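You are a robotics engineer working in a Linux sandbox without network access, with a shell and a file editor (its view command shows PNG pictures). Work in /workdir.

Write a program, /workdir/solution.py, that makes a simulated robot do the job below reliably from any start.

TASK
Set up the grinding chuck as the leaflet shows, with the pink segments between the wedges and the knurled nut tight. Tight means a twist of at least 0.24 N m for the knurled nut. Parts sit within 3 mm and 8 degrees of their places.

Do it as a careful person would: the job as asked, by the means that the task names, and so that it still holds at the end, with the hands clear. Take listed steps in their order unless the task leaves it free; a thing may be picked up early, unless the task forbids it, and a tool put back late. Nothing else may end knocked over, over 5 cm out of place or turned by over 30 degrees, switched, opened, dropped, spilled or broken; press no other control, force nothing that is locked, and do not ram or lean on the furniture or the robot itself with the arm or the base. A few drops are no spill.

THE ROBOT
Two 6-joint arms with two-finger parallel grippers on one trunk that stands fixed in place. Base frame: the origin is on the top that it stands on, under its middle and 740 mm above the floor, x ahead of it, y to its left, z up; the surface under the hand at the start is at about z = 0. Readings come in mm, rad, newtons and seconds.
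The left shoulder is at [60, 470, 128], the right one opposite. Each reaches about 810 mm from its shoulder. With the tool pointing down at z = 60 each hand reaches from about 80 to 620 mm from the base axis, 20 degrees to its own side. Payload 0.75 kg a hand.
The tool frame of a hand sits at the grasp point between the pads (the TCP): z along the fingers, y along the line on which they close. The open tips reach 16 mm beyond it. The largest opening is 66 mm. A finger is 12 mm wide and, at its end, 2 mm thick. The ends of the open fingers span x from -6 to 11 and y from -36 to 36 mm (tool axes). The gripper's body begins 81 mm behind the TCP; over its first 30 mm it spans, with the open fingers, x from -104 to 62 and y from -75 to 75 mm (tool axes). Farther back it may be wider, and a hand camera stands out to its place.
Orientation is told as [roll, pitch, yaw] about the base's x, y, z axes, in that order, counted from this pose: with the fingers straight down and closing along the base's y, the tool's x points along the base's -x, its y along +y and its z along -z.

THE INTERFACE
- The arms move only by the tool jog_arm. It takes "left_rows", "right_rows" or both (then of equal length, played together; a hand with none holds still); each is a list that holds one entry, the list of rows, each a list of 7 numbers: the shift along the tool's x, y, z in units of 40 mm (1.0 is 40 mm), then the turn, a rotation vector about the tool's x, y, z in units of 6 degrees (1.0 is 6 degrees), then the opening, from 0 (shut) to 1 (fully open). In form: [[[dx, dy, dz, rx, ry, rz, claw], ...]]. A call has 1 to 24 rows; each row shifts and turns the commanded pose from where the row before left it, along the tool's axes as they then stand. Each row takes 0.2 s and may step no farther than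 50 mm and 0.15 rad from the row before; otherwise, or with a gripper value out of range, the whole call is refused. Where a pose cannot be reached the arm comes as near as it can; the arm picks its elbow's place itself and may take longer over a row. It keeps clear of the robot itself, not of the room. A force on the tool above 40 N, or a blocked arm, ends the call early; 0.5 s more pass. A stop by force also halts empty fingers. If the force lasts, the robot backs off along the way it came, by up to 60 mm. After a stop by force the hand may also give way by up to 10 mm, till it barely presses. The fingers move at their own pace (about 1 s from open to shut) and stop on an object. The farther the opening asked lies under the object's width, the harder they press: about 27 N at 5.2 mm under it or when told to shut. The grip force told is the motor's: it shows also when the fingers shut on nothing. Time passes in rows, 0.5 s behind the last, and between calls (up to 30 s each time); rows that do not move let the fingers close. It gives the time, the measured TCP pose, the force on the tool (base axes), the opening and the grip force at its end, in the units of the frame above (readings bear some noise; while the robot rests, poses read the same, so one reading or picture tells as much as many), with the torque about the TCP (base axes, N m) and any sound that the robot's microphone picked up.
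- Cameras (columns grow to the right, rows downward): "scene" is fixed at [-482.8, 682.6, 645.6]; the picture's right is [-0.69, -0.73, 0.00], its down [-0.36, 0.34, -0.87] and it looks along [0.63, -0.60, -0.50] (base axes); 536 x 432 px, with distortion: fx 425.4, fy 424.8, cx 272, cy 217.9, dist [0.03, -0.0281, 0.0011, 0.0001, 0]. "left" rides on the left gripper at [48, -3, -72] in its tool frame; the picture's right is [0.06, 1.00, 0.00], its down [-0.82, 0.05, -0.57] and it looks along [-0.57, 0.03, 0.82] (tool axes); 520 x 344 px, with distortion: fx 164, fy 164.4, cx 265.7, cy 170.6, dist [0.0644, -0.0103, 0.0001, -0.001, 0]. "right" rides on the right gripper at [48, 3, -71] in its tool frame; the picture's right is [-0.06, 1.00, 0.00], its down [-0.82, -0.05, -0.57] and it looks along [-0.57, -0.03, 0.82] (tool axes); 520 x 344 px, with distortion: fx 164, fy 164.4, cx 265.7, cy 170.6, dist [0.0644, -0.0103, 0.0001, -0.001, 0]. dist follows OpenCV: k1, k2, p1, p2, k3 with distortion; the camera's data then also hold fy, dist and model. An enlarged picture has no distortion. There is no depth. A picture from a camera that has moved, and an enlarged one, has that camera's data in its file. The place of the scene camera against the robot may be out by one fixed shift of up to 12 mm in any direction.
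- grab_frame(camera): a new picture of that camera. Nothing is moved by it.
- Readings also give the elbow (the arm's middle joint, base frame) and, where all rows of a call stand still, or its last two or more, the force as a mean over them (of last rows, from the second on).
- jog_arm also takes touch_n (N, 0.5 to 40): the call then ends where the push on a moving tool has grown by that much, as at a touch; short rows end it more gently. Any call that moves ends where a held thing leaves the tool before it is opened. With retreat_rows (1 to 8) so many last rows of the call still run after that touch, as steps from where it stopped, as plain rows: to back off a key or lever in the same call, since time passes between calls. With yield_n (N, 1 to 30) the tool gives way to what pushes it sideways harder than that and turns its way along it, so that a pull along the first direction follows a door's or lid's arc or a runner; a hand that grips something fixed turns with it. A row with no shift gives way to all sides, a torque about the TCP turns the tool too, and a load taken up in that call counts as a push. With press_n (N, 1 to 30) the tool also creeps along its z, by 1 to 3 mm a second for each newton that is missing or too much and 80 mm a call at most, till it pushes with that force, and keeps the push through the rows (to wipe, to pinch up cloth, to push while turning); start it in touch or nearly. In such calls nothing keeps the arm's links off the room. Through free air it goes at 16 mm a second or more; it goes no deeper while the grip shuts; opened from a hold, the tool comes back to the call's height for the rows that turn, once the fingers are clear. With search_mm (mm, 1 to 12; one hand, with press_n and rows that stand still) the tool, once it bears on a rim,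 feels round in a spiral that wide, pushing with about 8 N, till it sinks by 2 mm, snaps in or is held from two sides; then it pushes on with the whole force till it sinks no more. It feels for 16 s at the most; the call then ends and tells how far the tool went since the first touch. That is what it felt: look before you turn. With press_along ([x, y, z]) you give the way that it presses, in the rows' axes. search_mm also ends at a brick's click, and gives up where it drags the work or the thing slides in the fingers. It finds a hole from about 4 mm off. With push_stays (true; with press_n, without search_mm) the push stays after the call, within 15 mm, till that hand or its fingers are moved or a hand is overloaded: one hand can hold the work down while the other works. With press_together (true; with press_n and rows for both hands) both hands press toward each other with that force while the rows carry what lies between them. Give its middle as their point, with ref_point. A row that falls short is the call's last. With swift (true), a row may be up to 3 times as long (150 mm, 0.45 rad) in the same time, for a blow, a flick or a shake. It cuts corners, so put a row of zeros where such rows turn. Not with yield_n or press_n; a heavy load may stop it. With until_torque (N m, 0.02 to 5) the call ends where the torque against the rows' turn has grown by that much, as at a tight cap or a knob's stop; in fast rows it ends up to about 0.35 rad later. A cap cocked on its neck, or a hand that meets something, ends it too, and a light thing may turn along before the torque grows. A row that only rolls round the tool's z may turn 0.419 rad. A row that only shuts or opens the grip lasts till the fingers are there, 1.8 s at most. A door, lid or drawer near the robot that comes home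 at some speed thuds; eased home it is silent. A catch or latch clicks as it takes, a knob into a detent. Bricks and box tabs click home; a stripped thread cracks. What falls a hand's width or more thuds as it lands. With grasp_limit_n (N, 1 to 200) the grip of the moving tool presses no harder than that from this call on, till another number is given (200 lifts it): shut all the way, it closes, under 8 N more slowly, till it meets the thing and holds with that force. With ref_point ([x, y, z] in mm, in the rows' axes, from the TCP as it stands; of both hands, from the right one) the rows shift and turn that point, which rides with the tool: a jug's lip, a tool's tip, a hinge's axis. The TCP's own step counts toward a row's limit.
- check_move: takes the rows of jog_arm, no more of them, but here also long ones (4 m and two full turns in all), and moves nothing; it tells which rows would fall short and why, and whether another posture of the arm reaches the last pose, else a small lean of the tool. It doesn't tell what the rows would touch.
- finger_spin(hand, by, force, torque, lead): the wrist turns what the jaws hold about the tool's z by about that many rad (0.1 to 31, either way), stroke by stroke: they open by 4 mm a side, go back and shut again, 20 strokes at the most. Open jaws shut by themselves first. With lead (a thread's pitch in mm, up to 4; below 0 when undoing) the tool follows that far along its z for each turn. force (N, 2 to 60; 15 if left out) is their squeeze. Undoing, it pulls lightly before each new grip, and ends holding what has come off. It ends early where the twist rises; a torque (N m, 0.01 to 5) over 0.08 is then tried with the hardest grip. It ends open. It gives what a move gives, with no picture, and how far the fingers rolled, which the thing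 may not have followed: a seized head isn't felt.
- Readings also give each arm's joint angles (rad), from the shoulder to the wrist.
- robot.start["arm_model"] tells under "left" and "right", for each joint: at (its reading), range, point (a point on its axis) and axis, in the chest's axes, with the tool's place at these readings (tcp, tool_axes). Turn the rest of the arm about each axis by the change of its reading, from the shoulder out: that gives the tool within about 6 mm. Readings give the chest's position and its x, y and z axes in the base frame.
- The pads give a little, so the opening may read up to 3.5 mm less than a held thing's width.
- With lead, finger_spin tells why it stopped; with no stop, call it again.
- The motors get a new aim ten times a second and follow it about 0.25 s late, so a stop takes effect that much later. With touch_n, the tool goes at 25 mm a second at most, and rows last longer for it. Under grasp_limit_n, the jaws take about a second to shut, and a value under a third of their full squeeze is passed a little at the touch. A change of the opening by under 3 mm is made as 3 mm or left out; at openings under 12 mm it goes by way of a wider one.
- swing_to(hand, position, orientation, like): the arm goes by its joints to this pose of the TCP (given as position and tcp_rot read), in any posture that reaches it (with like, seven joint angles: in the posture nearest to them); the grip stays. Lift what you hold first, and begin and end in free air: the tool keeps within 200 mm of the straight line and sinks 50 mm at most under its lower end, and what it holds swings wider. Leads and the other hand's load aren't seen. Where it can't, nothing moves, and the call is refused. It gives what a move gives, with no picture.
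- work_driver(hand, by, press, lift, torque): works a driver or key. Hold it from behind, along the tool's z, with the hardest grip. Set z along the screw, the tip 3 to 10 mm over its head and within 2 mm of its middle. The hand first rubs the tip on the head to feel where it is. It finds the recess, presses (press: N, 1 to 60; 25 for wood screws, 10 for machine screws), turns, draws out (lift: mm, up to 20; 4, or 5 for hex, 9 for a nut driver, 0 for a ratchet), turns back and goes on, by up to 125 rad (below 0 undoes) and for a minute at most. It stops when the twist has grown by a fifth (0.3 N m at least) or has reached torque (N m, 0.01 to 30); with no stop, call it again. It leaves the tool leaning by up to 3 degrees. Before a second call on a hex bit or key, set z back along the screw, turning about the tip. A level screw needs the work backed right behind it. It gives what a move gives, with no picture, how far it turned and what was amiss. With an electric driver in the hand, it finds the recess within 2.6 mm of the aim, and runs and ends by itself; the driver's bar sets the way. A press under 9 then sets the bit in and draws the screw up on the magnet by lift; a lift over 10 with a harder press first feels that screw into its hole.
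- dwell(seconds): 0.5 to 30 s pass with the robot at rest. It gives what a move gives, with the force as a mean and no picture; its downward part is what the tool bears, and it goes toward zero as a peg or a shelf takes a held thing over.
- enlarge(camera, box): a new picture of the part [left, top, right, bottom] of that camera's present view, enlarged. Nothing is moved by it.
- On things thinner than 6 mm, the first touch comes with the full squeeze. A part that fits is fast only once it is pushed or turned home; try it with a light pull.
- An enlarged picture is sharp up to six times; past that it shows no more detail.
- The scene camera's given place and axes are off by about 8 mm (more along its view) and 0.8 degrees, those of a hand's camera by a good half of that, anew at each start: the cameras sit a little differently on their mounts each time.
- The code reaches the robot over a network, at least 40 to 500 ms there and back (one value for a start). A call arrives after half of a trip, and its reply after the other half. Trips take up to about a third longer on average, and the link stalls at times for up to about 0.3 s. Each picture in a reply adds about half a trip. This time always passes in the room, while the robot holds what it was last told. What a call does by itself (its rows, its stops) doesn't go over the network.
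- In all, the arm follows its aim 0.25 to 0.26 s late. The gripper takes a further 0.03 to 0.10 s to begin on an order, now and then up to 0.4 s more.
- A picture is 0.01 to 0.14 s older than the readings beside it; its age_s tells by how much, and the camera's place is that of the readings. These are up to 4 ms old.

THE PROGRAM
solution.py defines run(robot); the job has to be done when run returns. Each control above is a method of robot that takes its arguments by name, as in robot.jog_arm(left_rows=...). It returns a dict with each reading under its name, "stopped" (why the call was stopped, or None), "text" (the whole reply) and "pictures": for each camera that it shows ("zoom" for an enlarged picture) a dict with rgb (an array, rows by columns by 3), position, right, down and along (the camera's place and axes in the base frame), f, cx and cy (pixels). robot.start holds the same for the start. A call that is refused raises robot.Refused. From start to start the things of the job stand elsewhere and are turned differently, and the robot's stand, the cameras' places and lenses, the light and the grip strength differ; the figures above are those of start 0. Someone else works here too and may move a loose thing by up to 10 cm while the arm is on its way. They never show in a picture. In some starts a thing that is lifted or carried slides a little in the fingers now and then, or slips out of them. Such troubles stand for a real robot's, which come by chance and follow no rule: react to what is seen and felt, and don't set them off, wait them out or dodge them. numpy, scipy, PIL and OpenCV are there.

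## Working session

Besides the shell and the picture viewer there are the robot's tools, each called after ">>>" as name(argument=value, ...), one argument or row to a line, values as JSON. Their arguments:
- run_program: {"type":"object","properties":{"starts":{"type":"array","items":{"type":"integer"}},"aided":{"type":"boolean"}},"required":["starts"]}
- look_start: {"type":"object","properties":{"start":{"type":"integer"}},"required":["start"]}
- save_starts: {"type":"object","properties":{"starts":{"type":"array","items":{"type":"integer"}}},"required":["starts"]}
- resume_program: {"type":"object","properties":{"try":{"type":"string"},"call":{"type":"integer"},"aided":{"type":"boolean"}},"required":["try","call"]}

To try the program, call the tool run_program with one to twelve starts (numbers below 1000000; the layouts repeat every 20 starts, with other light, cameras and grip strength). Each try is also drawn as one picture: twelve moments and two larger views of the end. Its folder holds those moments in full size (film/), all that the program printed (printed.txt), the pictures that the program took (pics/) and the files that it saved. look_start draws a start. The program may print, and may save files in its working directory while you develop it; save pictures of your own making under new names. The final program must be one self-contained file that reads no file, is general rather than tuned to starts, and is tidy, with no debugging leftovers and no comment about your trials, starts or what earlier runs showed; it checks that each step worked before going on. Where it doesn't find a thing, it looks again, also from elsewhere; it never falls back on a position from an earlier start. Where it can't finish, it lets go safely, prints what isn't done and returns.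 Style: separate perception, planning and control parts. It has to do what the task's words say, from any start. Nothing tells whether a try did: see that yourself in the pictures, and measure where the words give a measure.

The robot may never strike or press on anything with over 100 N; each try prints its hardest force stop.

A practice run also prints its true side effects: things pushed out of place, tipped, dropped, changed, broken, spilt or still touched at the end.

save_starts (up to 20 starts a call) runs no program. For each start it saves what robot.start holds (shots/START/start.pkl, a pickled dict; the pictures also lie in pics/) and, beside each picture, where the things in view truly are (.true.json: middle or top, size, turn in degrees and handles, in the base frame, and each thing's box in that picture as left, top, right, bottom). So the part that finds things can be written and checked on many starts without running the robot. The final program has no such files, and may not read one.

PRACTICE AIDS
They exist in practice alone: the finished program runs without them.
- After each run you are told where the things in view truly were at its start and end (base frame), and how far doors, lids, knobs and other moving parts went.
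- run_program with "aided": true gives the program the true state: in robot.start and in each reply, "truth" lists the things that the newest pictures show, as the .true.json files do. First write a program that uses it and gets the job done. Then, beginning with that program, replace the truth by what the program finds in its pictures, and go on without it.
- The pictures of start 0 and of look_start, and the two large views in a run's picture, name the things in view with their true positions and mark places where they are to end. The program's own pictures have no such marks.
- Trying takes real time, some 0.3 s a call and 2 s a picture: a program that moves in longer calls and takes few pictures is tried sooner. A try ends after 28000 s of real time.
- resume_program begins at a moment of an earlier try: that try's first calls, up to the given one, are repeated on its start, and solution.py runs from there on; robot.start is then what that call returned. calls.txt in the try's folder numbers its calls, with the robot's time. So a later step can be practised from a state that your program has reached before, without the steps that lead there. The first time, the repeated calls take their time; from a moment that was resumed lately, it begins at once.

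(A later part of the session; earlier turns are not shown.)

View /workdir/v/a.png

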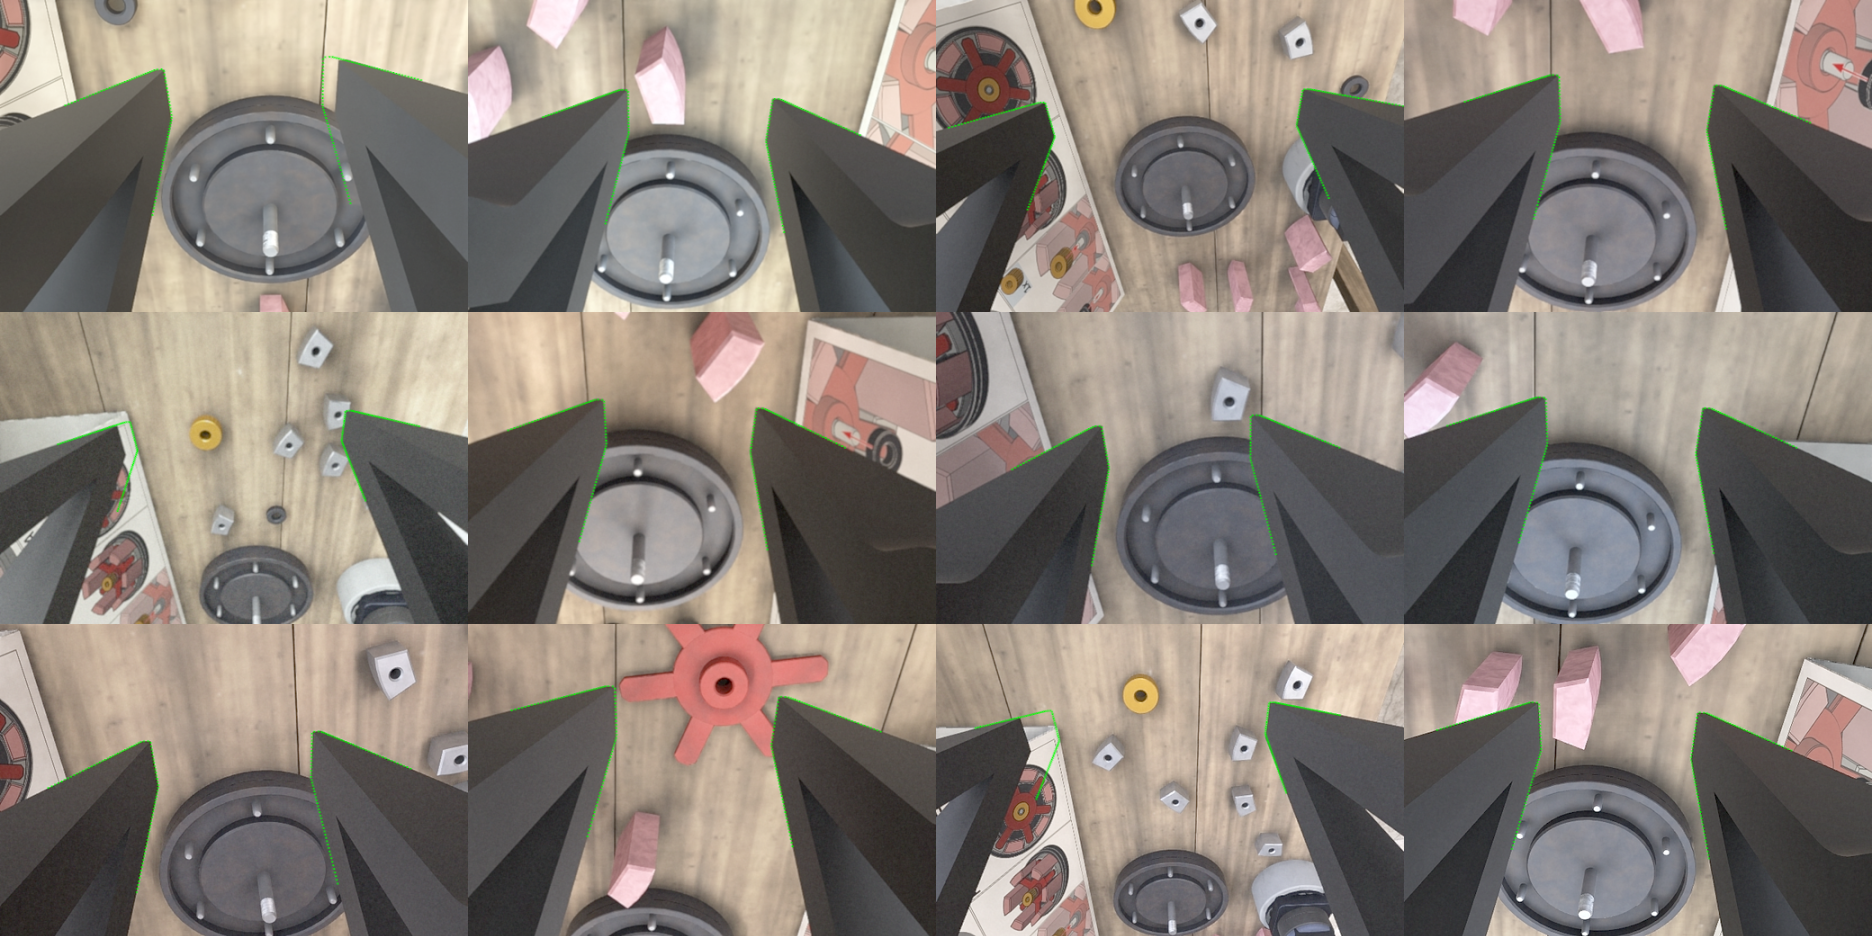

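```bash
cd /workdir; ls; ls dev src runs; wc -l src/*.py; cat src/a_geometry.py src/b_models.py
```

```text
dev
mont.py
pics
runs
shots
solution.py
src
start0
v
dev:
__pycache__
an1.py
an2.py
an3.py
an4.py
an5.py
ba.py
base.py
build.py
cal_004_start0.pkl
cal_004_start3.pkl
cal_1.pkl
cal_22.pkl
cal_25.pkl
cal_26.pkl
cal_27.pkl
cal_29.pkl
cal_3.pkl
cal_30.pkl
cal_34.pkl
cal_35.pkl
cal_37.pkl
cal_38.pkl
lay.py
load.py
rec.py
sol.py
t1.py
t2.py
t3.py
t4.py
t5.py
t6.py
t7.py
t8.py
t9.py
u1.py
u2.py
u3.py
u4.py
u5.py
vis.py
x1.py

runs:
002_start0
003_start0
004_start0
004_start3
005_start0
006_start0
006_start3
007_start0
008_start0
009_start1
009_start3
010_start22
010_start25
010_start26
010_start27
010_start29
010_start30
010_start34
010_start35
010_start37
010_start38

src:
a_geometry.py
b_models.py
c_fit.py
d_find.py
e_arm.py
   86 src/a_geometry.py
  170 src/b_models.py
  176 src/c_fit.py
  181 src/d_find.py
  263 src/e_arm.py
  876 total
"""Set up the grinding chuck: six wedges, six segments, star clamp, washer and knurled nut.

Lengths are in mm and poses are 4x4 matrices in the base frame unless a name says otherwise.
The arms read their pose badly, so each one is first calibrated against the chuck with its own
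camera. Every grasp and insertion is then aimed from a close picture and checked afterwards.
"""
import itertools

import cv2
import numpy as np
from scipy.ndimage import gaussian_filter1d
from scipy.spatial.transform import Rotation


class Trouble(Exception):
    """A step did not work out as planned."""


# ------------------------------------------------------------------------------------ geometry

FINGERS_DOWN = np.diag([-1.0, 1.0, -1.0])
UP = np.array([0.0, 0.0, 1.0])
NO_TRIANGLES = np.zeros((0, 3, 3))


def pose(position=(0, 0, 0), rotation=np.eye(3)):
    T = np.eye(4)
    T[:3, :3], T[:3, 3] = rotation, position
    return T


def turn(vector):
    return cv2.Rodrigues(np.asarray(vector, float))[0]


def twist(d):
    return pose(d[:3], turn(d[3:]))


def untwist(T):
    return np.r_[T[:3, 3], Rotation.from_matrix(T[:3, :3]).as_rotvec()]


def inv(T):
    return pose(-T[:3, :3].T @ T[:3, 3], T[:3, :3].T)


def apply(T, points):
    return points @ T[:3, :3].T + T[:3, 3]


def unit(v):
    return v / np.maximum(np.linalg.norm(v, axis=-1, keepdims=True), 1e-9)


def squared(matrix):
    u, _, vt = np.linalg.svd(matrix)
    return u @ vt


def yawed(degrees, position=(0, 0, 0)):
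    return pose(position, turn(UP * np.radians(degrees)))


def pitched(degrees):
    return pose(rotation=turn([0, np.radians(degrees), 0]))


def raised(T, height):
    return pose(UP * height) @ T


def hand_down(position, yaw, pitch=0.0):
    return yawed(yaw, position) @ pose(rotation=FINGERS_DOWN) @ pitched(pitch)


def yaw_of(T):
    return np.degrees(np.arctan2(T[1, 0], T[0, 0]))


def lean_of(T):
    return np.degrees(np.arccos(min(1.0, abs(T[2, 2]))))


def apart(A, B):
    return np.linalg.norm(A[:2, 3] - B[:2, 3])


# -------------------------------------------------------------------------------------- models
# A loft is a stack of equally long rings of points; neighbouring rings span a band of faces.

def level(outline, z):
    return np.c_[outline, np.full(len(outline), z)]


def lathe(profile, sides=32, centre=(0, 0)):
    angles = np.arange(sides) * 2 * np.pi / sides
    circle = np.c_[np.cos(angles), np.sin(angles)]
    return np.array([level(circle * r + centre, z) for r, z in profile])


def capped(*rings):
    return np.array([rings[0] * 0 + rings[0].mean(0), *rings, rings[-1] * 0 + rings[-1].mean(0)])


def prism(outline, height, chamfer=0.0):
    if not chamfer:
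        return capped(level(outline, 0), level(outline, height))
    along = unit(np.roll(outline, -1, 0) - outline)
    inward = np.c_[-along[:, 1], along[:, 0]]
    before = np.roll(inward, 1, 0)
    inner = outline + chamfer * (inward + before) / (1 + (inward * before).sum(1))[:, None]
    return capped(level(inner, 0), level(outline, chamfer), level(outline, height - chamfer), level(inner, height))


def rectangle(x0, x1, y0, y1):
    return np.array([[x0, y0], [x1, y0], [x1, y1], [x0, y1]], float)


def sector(inner_half, outer_half, sag, facets):
    y = np.linspace(-outer_half, outer_half, facets + 1)
    return np.vstack([[-10.5, -inner_half], np.c_[10 - sag * (y / outer_half) ** 2, y], [-10.5, inner_half]])


def collar(radius, height, bore):
    return lathe([(bore, height / 2), (bore, 1), (bore + 1, 0), (radius - 0.6, 0), (radius, 0.6),
                  (radius, height - 0.6), (radius - 0.6, height), (bore + 1, height), (bore, height - 1),
                  (bore, height / 2)])


class Outline:
    """Points strung along lines, to be matched with edges in pictures."""

    def __init__(self, starts, ends, step):
        length = np.linalg.norm(ends - starts, axis=1)
        count = np.maximum(1, np.round(length / step)).astype(int)
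        self.line = np.repeat(np.arange(len(count)), count)
        share = np.concatenate([(np.arange(c) + 0.5) / c for c in count])[:, None]
        self.points = starts[self.line] * (1 - share) + ends[self.line] * share
        self.tangent = unit(ends - starts)[self.line]
        self.weight = np.minimum(1, length / count / step)[self.line]
        self.triangles = NO_TRIANGLES

    def facing(self, eye):
        return np.arange(len(self.points))


class Solid(Outline):
    """Lofts whose creases and silhouettes show as edges; decals add edges but hide nothing."""

    def __init__(self, lofts, step, decals=()):
        triangles, edges = [], []
        for index, loft in enumerate([*lofts, *decals]):
            after = np.roll(loft, -1, 1)
            normal = unit(np.cross(after[1:] - loft[:-1], loft[1:] - after[:-1]))
            if index < len(lofts):
                triangles += [np.stack(corners, 2).reshape(-1, 3, 3) for corners in
                              ((loft[:-1], after[:-1], after[1:]), (loft[:-1], after[1:], loft[1:]))]
            edges += [np.stack(edge, 2).reshape(-1, 4, 3) for edge in
                      ((loft[1:-1], after[1:-1], normal[:-1], normal[1:]),
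                       (loft[:-1], loft[1:], normal, np.roll(normal, 1, 1)))]
        edges = np.vstack(edges)
        bend = (edges[:, 2] * edges[:, 3]).sum(1)
        real = (np.linalg.norm(edges[:, 1] - edges[:, 0], axis=1) > 0.2) & (bend < 0.9999)
        super().__init__(edges[real, 0], edges[real, 1], step)
        self.normals, self.sharp = edges[real, 2:][self.line], bend[real][self.line] < 0.85
        triangles = np.vstack(triangles)
        area = np.linalg.norm(np.cross(*(triangles[:, 1:] - triangles[:, :1]).swapaxes(0, 1)), axis=1)
        self.triangles = triangles[area > 1e-6]
        self.corners = np.unique(self.triangles.reshape(-1, 3).round(3), axis=0)

    def facing(self, eye):
        a, b = (((eye - self.points)[:, None] * self.normals).sum(2) > 0).T
        return np.flatnonzero((a ^ b) | (a & self.sharp))


def pin_lofts():
    return [lathe([(3.05, 13), (3.05, 26.3), (2.15, 28), (0, 28)], 16, apply(yawed(a), np.array([60, 0, 0]))[:2])
            for a in range(30, 360, 60)]


def chuck_solid():
    body = lathe([(0, 0), (78, 0), (78, 22.4), (77.4, 23), (72, 23), (70.5, 21.5), (70.5, 13), (48.5, 13),
                  (48.5, 21.5), (47, 23), (0, 23)], 48)
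    return Solid([body, lathe([(4.9, 23), (4.9, 65.4), (4.05, 67.3), (0, 67.3)], 16), *pin_lofts()], 2.5)


def star_solid():
    root = np.arcsin(8.05 / 32)
    web = np.linspace(root, np.pi / 3 - root, 5)
    arm = level(np.vstack([[[62, -8.05], [66, -4.05], [66, 4.05], [62, 8.05]], 32 * np.c_[np.cos(web), np.sin(web)]]), 0)
    plate = np.vstack([apply(yawed(a), arm)[:, :2] for a in range(0, 360, 60)])
    hub = lathe([(16, 4), (15, 4), (15, 15.4), (14.4, 16), (6.5, 16), (5.5, 15), (5.5, 4)])
    return Solid([prism(plate, 4), hub], 2.0)


def wedge_solid():
    mouth = [(5.55, 22), (4.55, 22), (3.33, 20.8), (3.33, 20.7)]
    return Solid([prism(sector(10.85, 15, 1.62, 6), 22, 1.2)], 1.0,
                 [lathe(mouth, 20), lathe([(r, 22 - z) for r, z in mouth[::-1]], 20)])


def finger_outline(gap):
    """Silhouette of both fingertips in the hand's frame."""
    tip = np.array([[-9.44, 2.2, -5.15], [-1.65, 0, 16.85], [8.45, 0, 16.85], [8.45, 1.58, 16.85], [12.76, 11.68, -5.15]])
    both = [(tip + [0, gap / 2, 0]) * [1, side, 1] for side in (1, -1)]
    return Outline(np.vstack([t[:-1] for t in both]), np.vstack([t[1:] for t in both]), 0.7)


def finger_triangles(gap):
    """A hull round the fingers and their rail, in the hand's frame: what they hide from the camera."""
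    lofts = [capped(level(rectangle(-30, 22, -80, 80), -100), level(rectangle(-30, 22, -80, 80), -60))]
    for side in (1, -1):
        for base, end in (((-30, 25, -0.5, 38), (-3.5, 9.5, -0.5, 3, 17.7)), ((-22, 37, 2, 33), (-22, 31, 2, 31, -37))):
            rings = [level((rectangle(*box[:4]) + [0, gap / 2])[::side] * [1, side], z) for box, z in ((base, -62), (end, end[4]))]
            lofts.append(capped(*rings))
    return Solid(lofts, 100).triangles


def resting(solid, down):
    """The pose of a part that lies at the origin with this direction of its own downward."""
    rotation = Rotation.align_vectors([-UP], [down])[0].as_matrix()
    corners = solid.corners @ rotation.T
    middle = rotation @ (UP * solid.corners[:, 2].max() / 2)
    return pose([-middle[0], -middle[1], -corners[:, 2].min()], rotation)


class Kind:
    """A sort of part. It stands on its own z = 0; repeat is the turn in degrees after which it looks the same."""

    def __init__(self, name, solid, colour, repeat, other_faces=()):
        self.name, self.solid, self.colour, self.repeat = name, solid, colour, repeat
        self.height = solid.corners[:, 2].max()
        self.radius = np.linalg.norm(solid.corners[:, :2], axis=1).max()
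        self.middle = UP * self.height / 2
        self.standing = [yawed(a) for a in range(0, max(repeat, 1), 15)]
        self.fallen = [yawed(a) @ resting(solid, face) for face in other_faces for a in range(0, 360, 15)]


# Colours are offsets from the table's wood in a picture's two chroma tones.
COLOURS = {"wood": (0, 0), "grey": (-0.39, 0.05), "pink": (-0.05, 0.27), "red": (0.53, 0.51), "brass": (0.9, -0.42)}
CHUCK = chuck_solid()
PINS = Solid(pin_lofts(), 1.0)
WEDGE = Kind("steel wedge", wedge_solid(), "grey", 360, [(-1, 0, 0), (1, 0, 0), (-0.215, 0.977, 0)])
SEGMENT = Kind("pink segment", Solid([prism(sector(15.15, 20.5, 3.05, 8), 64, 1.8)], 1.5), "pink", 360,
               [(-1, 0, 0), (1, 0, 0), (-0.293, 0.956, 0)])
STAR = Kind("star clamp", star_solid(), "red", 60, [(0, 0, 1)])
WASHER = Kind("thick washer", Solid([collar(12, 8, 5.54)], 1.0), "grey", 0)
NUT = Kind("knurled nut", Solid([collar(16, 15, 5.33)], 1.0), "brass", 0)
KINDS = (WEDGE, SEGMENT, STAR, WASHER, NUT)
TIP = 16.85

# The leaflet is a folded card; its frame lies in the middle of its front edge, x pointing away from the reader.
LEAFLET_SECTION = np.array([[0, 0], [193, 0], [134, 265.0]])
LEAFLET_HALF = 210
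LEAFLET = Solid([capped(*(np.insert(LEAFLET_SECTION, 1, y, axis=1) for y in (LEAFLET_HALF, -LEAFLET_HALF)))], 6)
```

```bash
cd /workdir; cat src/c_fit.py src/d_find.py
```

```text
# ------------------------------------------------------------------- perception: model fitting

class Picture:
    """One enlarged, and so undistorted, picture."""

    def __init__(self, data):
        self.rgb = data["rgb"]
        self.f = np.array([data["f"], data.get("fy", data["f"])], float)
        self.centre = np.array([data["cx"], data["cy"]]) - 0.5
        self.size = np.array(self.rgb.shape[1::-1])
        r, g, b = np.moveaxis(np.log(self.rgb.astype(np.float32) + 20), 2, 0)
        self.tones = np.dstack([(r + g + b) / 3, 1.2 * (r - b), 0.7 * (r + b - 2 * g)])

    def project(self, points):
        return points[..., :2] / np.maximum(points[..., 2:], 1.0) * self.f + self.centre

    def holds(self, pixels, border):
        return ((pixels > border) & (pixels < self.size - 1 - border)).all(-1)

    def sample(self, pixels, image=None):
        pixels = pixels.astype(np.float32)
        return cv2.remap(self.tones if image is None else image, pixels[..., 0], pixels[..., 1], cv2.INTER_LINEAR,
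                         borderMode=cv2.BORDER_REPLICATE)

    def silhouette(self, triangles):
        """Mask of what these triangles, given in the camera's frame, cover."""
        mask = np.zeros(self.size[::-1], np.uint8)
        for corners in self.project(triangles[(triangles[..., 2] > 5).all(1)]):
            cv2.fillConvexPoly(mask, np.round(corners * 8).astype(np.int32), 1, shift=3)
        return mask

    def edges_across(self, pixels, along, reach, blur):
        """Offsets and strengths of the five best edges found square to each piece of line."""
        across = np.c_[-along[:, 1], along[:, 0]]
        half = int(np.ceil(reach + 2 * blur + 1))
        steps = np.arange(-half, half + 1.0)
        grid = pixels[:, None] + steps[:, None] * across[:, None]
        profile = sum(self.sample(grid + k * max(1, 0.8 * blur) * along[:, None]) for k in range(-2, 3)) / 5
        slope = np.linalg.norm(gaussian_filter1d(profile, blur, axis=1, order=1, mode="nearest"), axis=2)
        slope *= 2.5 * np.sqrt(blur * blur + 0.6) * self.holds(grid, 1)
        a, b, c = slope[:, :-2], slope[:, 1:-1], slope[:, 2:]
        peaks = np.where((b > a) & (b >= c) & (a > 0) & (c > 0) & (np.abs(steps[1:-1]) <= reach), b, 0)
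        best = np.argsort(-peaks, 1)[:, :5]
        a, b, c, peaks = (np.take_along_axis(x, best, 1) for x in (a, b, c, peaks))
        return across, steps[1:-1][best] + (peaks > 0) * 0.5 * (a - c) / np.minimum(a - 2 * b + c, -1e-9), peaks


class Shot:
    """The pictures that a hand's camera took from one place, sharpest first."""

    def __init__(self, pictures, joints, gap, calibration):
        self.pictures = sorted(pictures, key=lambda p: -p.f[0])
        self.joints, self.gap, self.calibration = joints, gap, calibration
        self.fingers = finger_triangles(gap)
        self.update()

    def update(self):
        self.hand = self.calibration.hand(self.joints)
        self.camera = self.hand @ self.calibration.mount

    def on_plane(self, picture, pixel, height):
        """The point of the level plane at this height that a pixel shows."""
        ray = self.camera[:3, :3] @ np.r_[(pixel - picture.centre) / picture.f, 1]
        return self.camera[:3, 3] + ray * (height - self.camera[2, 3]) / min(ray[2], -0.05)

    def sees(self, points):
        """Which of these points of the room lie in a picture and not behind the fingers."""
        local = apply(inv(self.camera), points)
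        inside = np.any([p.holds(p.project(local), 3) for p in self.pictures], 0) & (local[:, 2] > 10)
        inside[inside] = ~hidden(local[inside], apply(inv(self.calibration.mount), self.fingers))
        return inside


def hidden(points, triangles, slack=2.0):
    """Which points lie behind a triangle; all in the camera's frame."""
    if not len(triangles) or not len(points):
        return np.zeros(len(points), bool)
    a, b, c = triangles.swapaxes(0, 1)
    dual = np.stack([np.cross(b, c), np.cross(c, a), np.cross(a, b)])
    volume = (dual[0] * a).sum(1)
    front = volume < -1e-6
    dual = (dual[:, front] / volume[front, None]).astype(np.float32)
    nearer = (points * (1 - slack / np.linalg.norm(points, axis=1))[:, None]).astype(np.float32)
    u, v, w = (nearer @ d.T for d in dual)
    return ((u >= 0) & (v >= 0) & (w >= 0) & (u + v + w > 1)).any(1)


def visible_points(shot, shape, T, blockers):
    to_camera = inv(shot.camera)
    chosen = shape.facing((inv(T) @ shot.camera)[:3, 3])
    if not len(shape.triangles):
        return chosen
    chosen = chosen[shot.sees(apply(T, shape.points[chosen]))]
    triangles = apply(to_camera, np.vstack([apply(T, shape.triangles), blockers]))
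    return chosen[~hidden(apply(to_camera @ T, shape.points[chosen]), triangles)]


class Match:
    """The edges in one picture that may belong to some points of a shape; scale is their doubt in rad."""

    def __init__(self, shot, picture, shape, chosen, T, scale):
        self.picture, self.to_camera, self.points = picture, inv(shot.camera), shape.points[chosen]
        local = apply(self.to_camera @ T, self.points)
        pixels = picture.project(local)
        along = picture.project(apply(self.to_camera @ T, self.points + 0.1 * shape.tangent[chosen])) - pixels
        self.sigma = max(0.7, scale * picture.f[0])
        self.across, offsets, strength = picture.edges_across(
            pixels, unit(along), max(3, 3.5 * scale * picture.f[0]), max(0.8, 0.35 * scale * picture.f[0]))
        self.places = (pixels * self.across).sum(1)[:, None] + offsets
        self.trust = strength ** 2 / (strength ** 2 + 0.06 ** 2) * np.sqrt(strength / (strength + 0.1))
        foreshortening = np.linalg.norm(along, axis=1) * local[:, 2] / (0.1 * picture.f[0])
        self.weight = shape.weight[chosen] * np.minimum(1, 1.3 * foreshortening)

    def equations(self, T):
        """Normal equations for a small move of the shape in its own frame, and how well it agrees now."""
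        T = self.to_camera @ T
        local = apply(T, self.points)
        misses = self.places - (self.picture.project(local) * self.across).sum(1)[:, None]
        belief = self.trust * np.exp(-0.5 * (misses / self.sigma) ** 2)
        total = belief.sum(1)
        miss = (belief * misses).sum(1) / (total + 1e-12)
        slope = self.across * self.picture.f / local[:, 2:]
        shift = np.c_[slope, -(slope * local[:, :2]).sum(1) / local[:, 2]] @ T[:3, :3]
        J = np.c_[shift, np.cross(self.points, shift)]
        weighted = J * (total / (total + 0.15) * self.weight / (2 * self.sigma) ** 2)[:, None]
        return weighted.T @ J, weighted.T @ miss, belief.max(1) @ self.weight


class Fit:
    """A shape's pose, the share of its edges that were found, their number, and the pose's information."""

    def __init__(self, T, score=0.0, support=0.0, information=None):
        self.pose, self.score, self.support, self.information = T, score, support, information


def doubt(x, y, z, roll, pitch, yaw):
    """Information matrix for standard deviations in mm and degrees along a shape's own axes."""
    return np.diag(1 / np.r_[x, y, z, np.radians([roll, pitch, yaw])] ** 2)


def table_doubt(T, sideways, height, lean, yaw):
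    """The same for standard deviations along and about the room's axes, of a shape at T."""
    axes = np.kron(np.eye(2), T[:3, :3])
    return axes.T @ doubt(sideways, sideways, height, lean, lean, yaw) @ axes


def fit(shots, shape, T, prior, scales, blockers=NO_TRIANGLES, anchor=None):
    """Pull a shape onto the edges in the shots, coarse to fine (scales in mrad), tied to anchor by prior."""
    anchor = T if anchor is None else anchor
    result = Fit(T)
    for scale in scales:
        matches = []
        for shot in shots:
            chosen = visible_points(shot, shape, T, blockers)
            for picture in shot.pictures:
                inside = picture.holds(picture.project(apply(inv(shot.camera) @ T, shape.points[chosen])), 4)
                if inside.any():
                    matches.append(Match(shot, picture, shape, chosen[inside], T, scale / 1000))
                chosen = chosen[~inside]
        if not matches:
            return Fit(T)
        for _ in range(5):
            H, b, agreement = (sum(terms) for terms in zip(*(m.equations(T) for m in matches)))
            T = T @ twist(1.3 * np.linalg.solve(H + prior, b + prior @ untwist(inv(T) @ anchor)))
        support = sum(m.weight.sum() for m in matches)
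        result = Fit(T, agreement / support, support, H)
    return result


def best_fit(shots, shape, guesses, prior, coarse, fine, blockers=NO_TRIANGLES, anchor=None, keep=2):
    """Fit all guesses coarsely, the most promising ones finely, and give the best."""
    rough = [(fit(shots, shape, T, prior, coarse, blockers, anchor), T if anchor is None else anchor) for T in guesses]
    rough.sort(key=lambda pair: -pair[0].score)
    return max((fit(shots, shape, f.pose, prior, fine, blockers, a) for f, a in rough[:keep]), key=lambda f: f.score)


# ---------------------------------------------------------------------- perception: finding things

def fit_fingers(shot):
    """Where the fingertips are seen to be; the camera may sit a centimetre off its stated place."""
    guesses = [shot.camera @ pose([x, 0, z]) @ inv(shot.calibration.mount) for x in (0, -3, 3) for z in (0, -8, 8)]
    return best_fit([shot], finger_outline(shot.gap), guesses, doubt(6, 6, 6, 0.7, 0.7, 0.9), (30, 15, 8), (5, 3, 2, 1),
                    anchor=shot.hand)


def wood_colour(shots):
    """The commonest chroma in these shots."""
    chroma = np.vstack([p.tones[::6, ::6, 1:].reshape(-1, 2) for shot in shots for p in shot.pictures])
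    warm = chroma[chroma[:, 0] > np.percentile(chroma[:, 0], 35)]
    return np.median(warm, 0)


def colour_shares(picture, wood):
    """For each colour, how much each pixel has of it, from 0 to 1."""
    chroma = cv2.GaussianBlur(picture.tones[..., 1:], (0, 0), 1.0)
    near = np.linalg.norm(chroma - wood, axis=2) < 0.12
    chroma = chroma - (np.median(chroma[near], 0) if near.mean() > 0.05 else wood)
    cost = np.array([((chroma - np.float32(offset)) ** 2).sum(2) for offset in COLOURS.values()]) / 0.03
    belief = np.exp(cost.min(0) - cost)
    return dict(zip(COLOURS, belief / belief.sum(0)))


class TopView:
    """Some measure of the pictures, laid out on a level plane and seen from above."""

    ORIGIN, STEP, SIZE = np.array([-100, -500]), 3, (230, 334)

    def __init__(self, shots, height, measure):
        cells = np.stack(np.meshgrid(*(np.arange(n) * self.STEP + o for n, o in zip(self.SIZE, self.ORIGIN)), [height]), -1)[:, :, 0]
        total, count = np.zeros(self.SIZE[::-1]), np.zeros(self.SIZE[::-1])
        for shot in shots:
            local = apply(inv(shot.camera), cells)
            for picture in shot.pictures:
                pixels = picture.project(local)
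                inside = picture.holds(pixels, 0) & (local[..., 2] > 10)
                total += inside * picture.sample(pixels, measure(shot, picture).astype(np.float32))
                count += inside
        self.values, self.known = total / np.maximum(count, 1), (count > 0) * 1.0
        self.y, self.x = np.mgrid[-85:86, -85:86] * self.STEP

    def contrast(self, inside, outside):
        """For each place, the mean under one mask of (x, y) less that under another, discounted where unseen."""
        shares, means = [], []
        for mask in (inside, outside):
            share, total = (cv2.filter2D(image, -1, mask / mask.sum(), borderType=cv2.BORDER_CONSTANT)
                            for image in (self.known, self.values))
            shares.append(share)
            means.append(total / (share + 1e-3))
        return (means[0] - means[1]) * np.minimum(1, 2.5 * np.minimum(*shares))

    def peak(self, merit):
        return np.r_[self.ORIGIN + self.STEP * np.array(np.unravel_index(merit.argmax(), merit.shape)[::-1]), 0]

    def strike_out(self, merit, centre, radius):
        cv2.circle(merit, [int(v) for v in (centre[:2] - self.ORIGIN) / self.STEP], int(radius / self.STEP), -1, -1)


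def fit_chuck_roughly(shot, guess):
    """The chuck's place, but not its turn, from a shot that is not yet calibrated."""
    loose = doubt(15, 15, 10, 2, 2, 1)
    found = fit([shot], CHUCK, guess, loose, (20, 12, 6, 3, 2))
    if found.score < 0.62:
        shifted = [guess @ pose(s) for s in ((0, 0, 0), (15, 0, 0), (-15, 0, 0), (0, 15, 0), (0, -15, 0))]
        found = max(found, best_fit([shot], CHUCK, shifted, loose, (40, 25), (15, 8, 4, 2)), key=lambda f: f.score)
    return found


def turn_to_pins(shots, chuck):
    """The chuck's pose turned so that its pins are where the shots show them."""
    guesses = [chuck @ yawed(a) for a in range(-30, 30, 3)]
    return best_fit(shots, PINS, guesses, doubt(0.1, 0.1, 0.1, 0.02, 0.02, 2), (5,), (4, 2)).pose


def find_chuck(shots, taken):
    """Try the places that look most like a dark disc, outside the taken circles; None if none is the chuck."""
    view = TopView(shots, 23, lambda _, p: p.tones[..., 0] < np.percentile(p.tones[..., 0], 70) - 0.4)
    distance = np.hypot(view.x, view.y)
    merit = view.contrast(distance < 72, (distance > 86) & (distance < 101))
    for centre, radius in taken:
        view.strike_out(merit, centre, radius)
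    for _ in range(4):
        guess = pose(view.peak(merit))
        view.strike_out(merit, guess[:3, 3], 45)
        shot = max(shots, key=lambda s: s.sees(apply(guess, CHUCK.points[::10])).sum())
        found = fit_chuck_roughly(shot, guess)
        if found.support > 150 and found.score > 0.42:
            return pose([*found.pose[:2, 3], 0])
    return None


def find_leaflet(shots, woods):
    """The leaflet's pose, from where its long front edge and its corners cover the wood; None if it isn't seen."""
    view = TopView(shots, 0, lambda shot, p: 1 - colour_shares(p, woods[shot.calibration])["wood"])
    best = (0.5, None)
    for yaw in range(-40, 41, 2):
        x, y = np.tensordot(yawed(-yaw)[:2, :2], [view.x, view.y], 1)
        front = view.contrast((x > 0) & (x < 15) & (abs(y) < LEAFLET_HALF), (x < 0) & (x > -15) & (abs(y) < LEAFLET_HALF))
        beyond = (abs(y) - LEAFLET_HALF) / 25
        ends = view.contrast((x > 0) & (x < 15) & (beyond < 0) & (beyond > -1), (abs(x) < 15) & (beyond > 0) & (beyond < 1))
        merit = (2 * front + ends) / 3
        if merit.max() > best[0]:
            best = (merit.max(), yawed(yaw, view.peak(merit)))
    return best[1] if best[1] is None else fit(shots, LEAFLET, best[1], doubt(3, 3, 0.3, 0.1, 0.1, 1), (8, 4, 3)).pose


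def outline_guesses(shot, picture, share, kind, seed, rests):
    """Poses in which a part would cover the patch of its colour round a seed pixel, best first, with their merit."""
    to_camera, guesses = inv(shot.camera), []
    for rest in rests:
        height = apply(rest, kind.middle)[2]
        T = pose(shot.on_plane(picture, seed, height) - UP * height) @ rest
        corners = picture.project(apply(to_camera @ T, kind.solid.corners)) - seed
        half = int(min(np.abs(corners).max(), 200)) + 7
        shape = np.zeros((2 * half + 1,) * 2, np.uint8)
        if kind is STAR:
            for triangle in picture.project(apply(to_camera @ T, kind.solid.triangles)) - seed:
                cv2.fillConvexPoly(shape, np.round(triangle + half).astype(np.int32), 1)
        else:
            cv2.fillConvexPoly(shape, cv2.convexHull(np.round(corners + half).astype(np.int32)), 1)
        band = np.ones((9, 9), np.uint8)
        rim, outside = shape - cv2.erode(shape, band), cv2.dilate(shape, band) - shape
        kernel = 0.5 * shape / shape.sum() + 0.5 * rim / rim.sum() - 0.7 * outside / outside.sum()
        reach = int(0.6 * half)
        patch = cv2.getRectSubPix(share, (2 * (half + reach) + 1,) * 2, seed.tolist())
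        _, merit, _, place = cv2.minMaxLoc(cv2.matchTemplate(patch, kernel.astype(np.float32), cv2.TM_CCORR))
        guesses.append((merit, pose(shot.on_plane(picture, seed + place - reach, height) - UP * height) @ rest))
    return sorted(guesses, key=lambda guess: -guess[0])


def fit_loose_part(shot, kind, guesses, blockers):
    fits = [fit([shot], kind.solid, T, table_doubt(T, 5, 2, 0.5, 8), (12, 7, 4), blockers) for T in guesses]
    fits = sorted(fits, key=lambda f: -f.score)[:2]
    return max((fit([shot], kind.solid, f.pose, table_doubt(f.pose, 2, 1, 0.5, 3), (2.5, 1.5), blockers) for f in fits),
               key=lambda f: f.score)


def find_parts(shot, wood, blockers, kinds=KINDS):
    """The loose parts that a shot shows whole, apart from what the blockers' triangles cover: (kind, fit) pairs."""
    to_camera, found = inv(shot.camera), []
    for picture in shot.pictures:
        pixels_per_mm = picture.f[0] / shot.camera[2, 3]
        covered = picture.silhouette(apply(to_camera, np.vstack([blockers, apply(shot.hand, shot.fingers)])))
        for colour, share in colour_shares(picture, wood).items():
            candidates = [kind for kind in kinds if kind.colour == colour]
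            share = (share * (1 - covered)).astype(np.float32)
            patch = cv2.morphologyEx((share > 0.5).astype(np.uint8), cv2.MORPH_CLOSE, np.ones((5, 5)))
            if colour == "grey":
                broad = (cv2.distanceTransform(patch, cv2.DIST_L2, 3) < 32 * pixels_per_mm).astype(np.uint8)
                patch &= cv2.distanceTransform(broad, cv2.DIST_L2, 3) > 34 * pixels_per_mm
            while candidates:
                _, depth, _, seed = cv2.minMaxLoc(cv2.distanceTransform(np.pad(patch, 1), cv2.DIST_L2, 3)[1:-1, 1:-1])
                if depth < 4.5 * pixels_per_mm:
                    break
                kind, result = identify(shot, picture, share, candidates, np.array(seed, float), blockers)
                cv2.circle(patch, seed, int(1.5 * depth) + 1, 0, -1)
                if kind:
                    patch &= 1 - cv2.dilate(picture.silhouette(apply(to_camera @ result.pose, kind.solid.triangles)), np.ones((7, 7)))
                    if shot.sees(apply(result.pose, kind.solid.corners)).mean() > 0.85:
                        found.append((kind, result))
    return found


def identify(shot, picture, share, kinds, seed, blockers):
    """Which of these kinds the patch round a seed pixel is, standing or else fallen, and its fit."""
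    best = (None, Fit(None, 0.38))
    for fallen in (False, True):
        for kind in kinds:
            guesses = outline_guesses(shot, picture, share, kind, seed, kind.fallen if fallen else kind.standing)
            guesses = [T for merit, T in guesses[:6] if merit > 0.55]
            result = fit_loose_part(shot, kind, guesses, blockers) if guesses else Fit(None)
            if result.score > best[1].score + 0.05 * fallen:
                best = (kind, result)
        if best[1].score > 0.55:
            break
    return best
```

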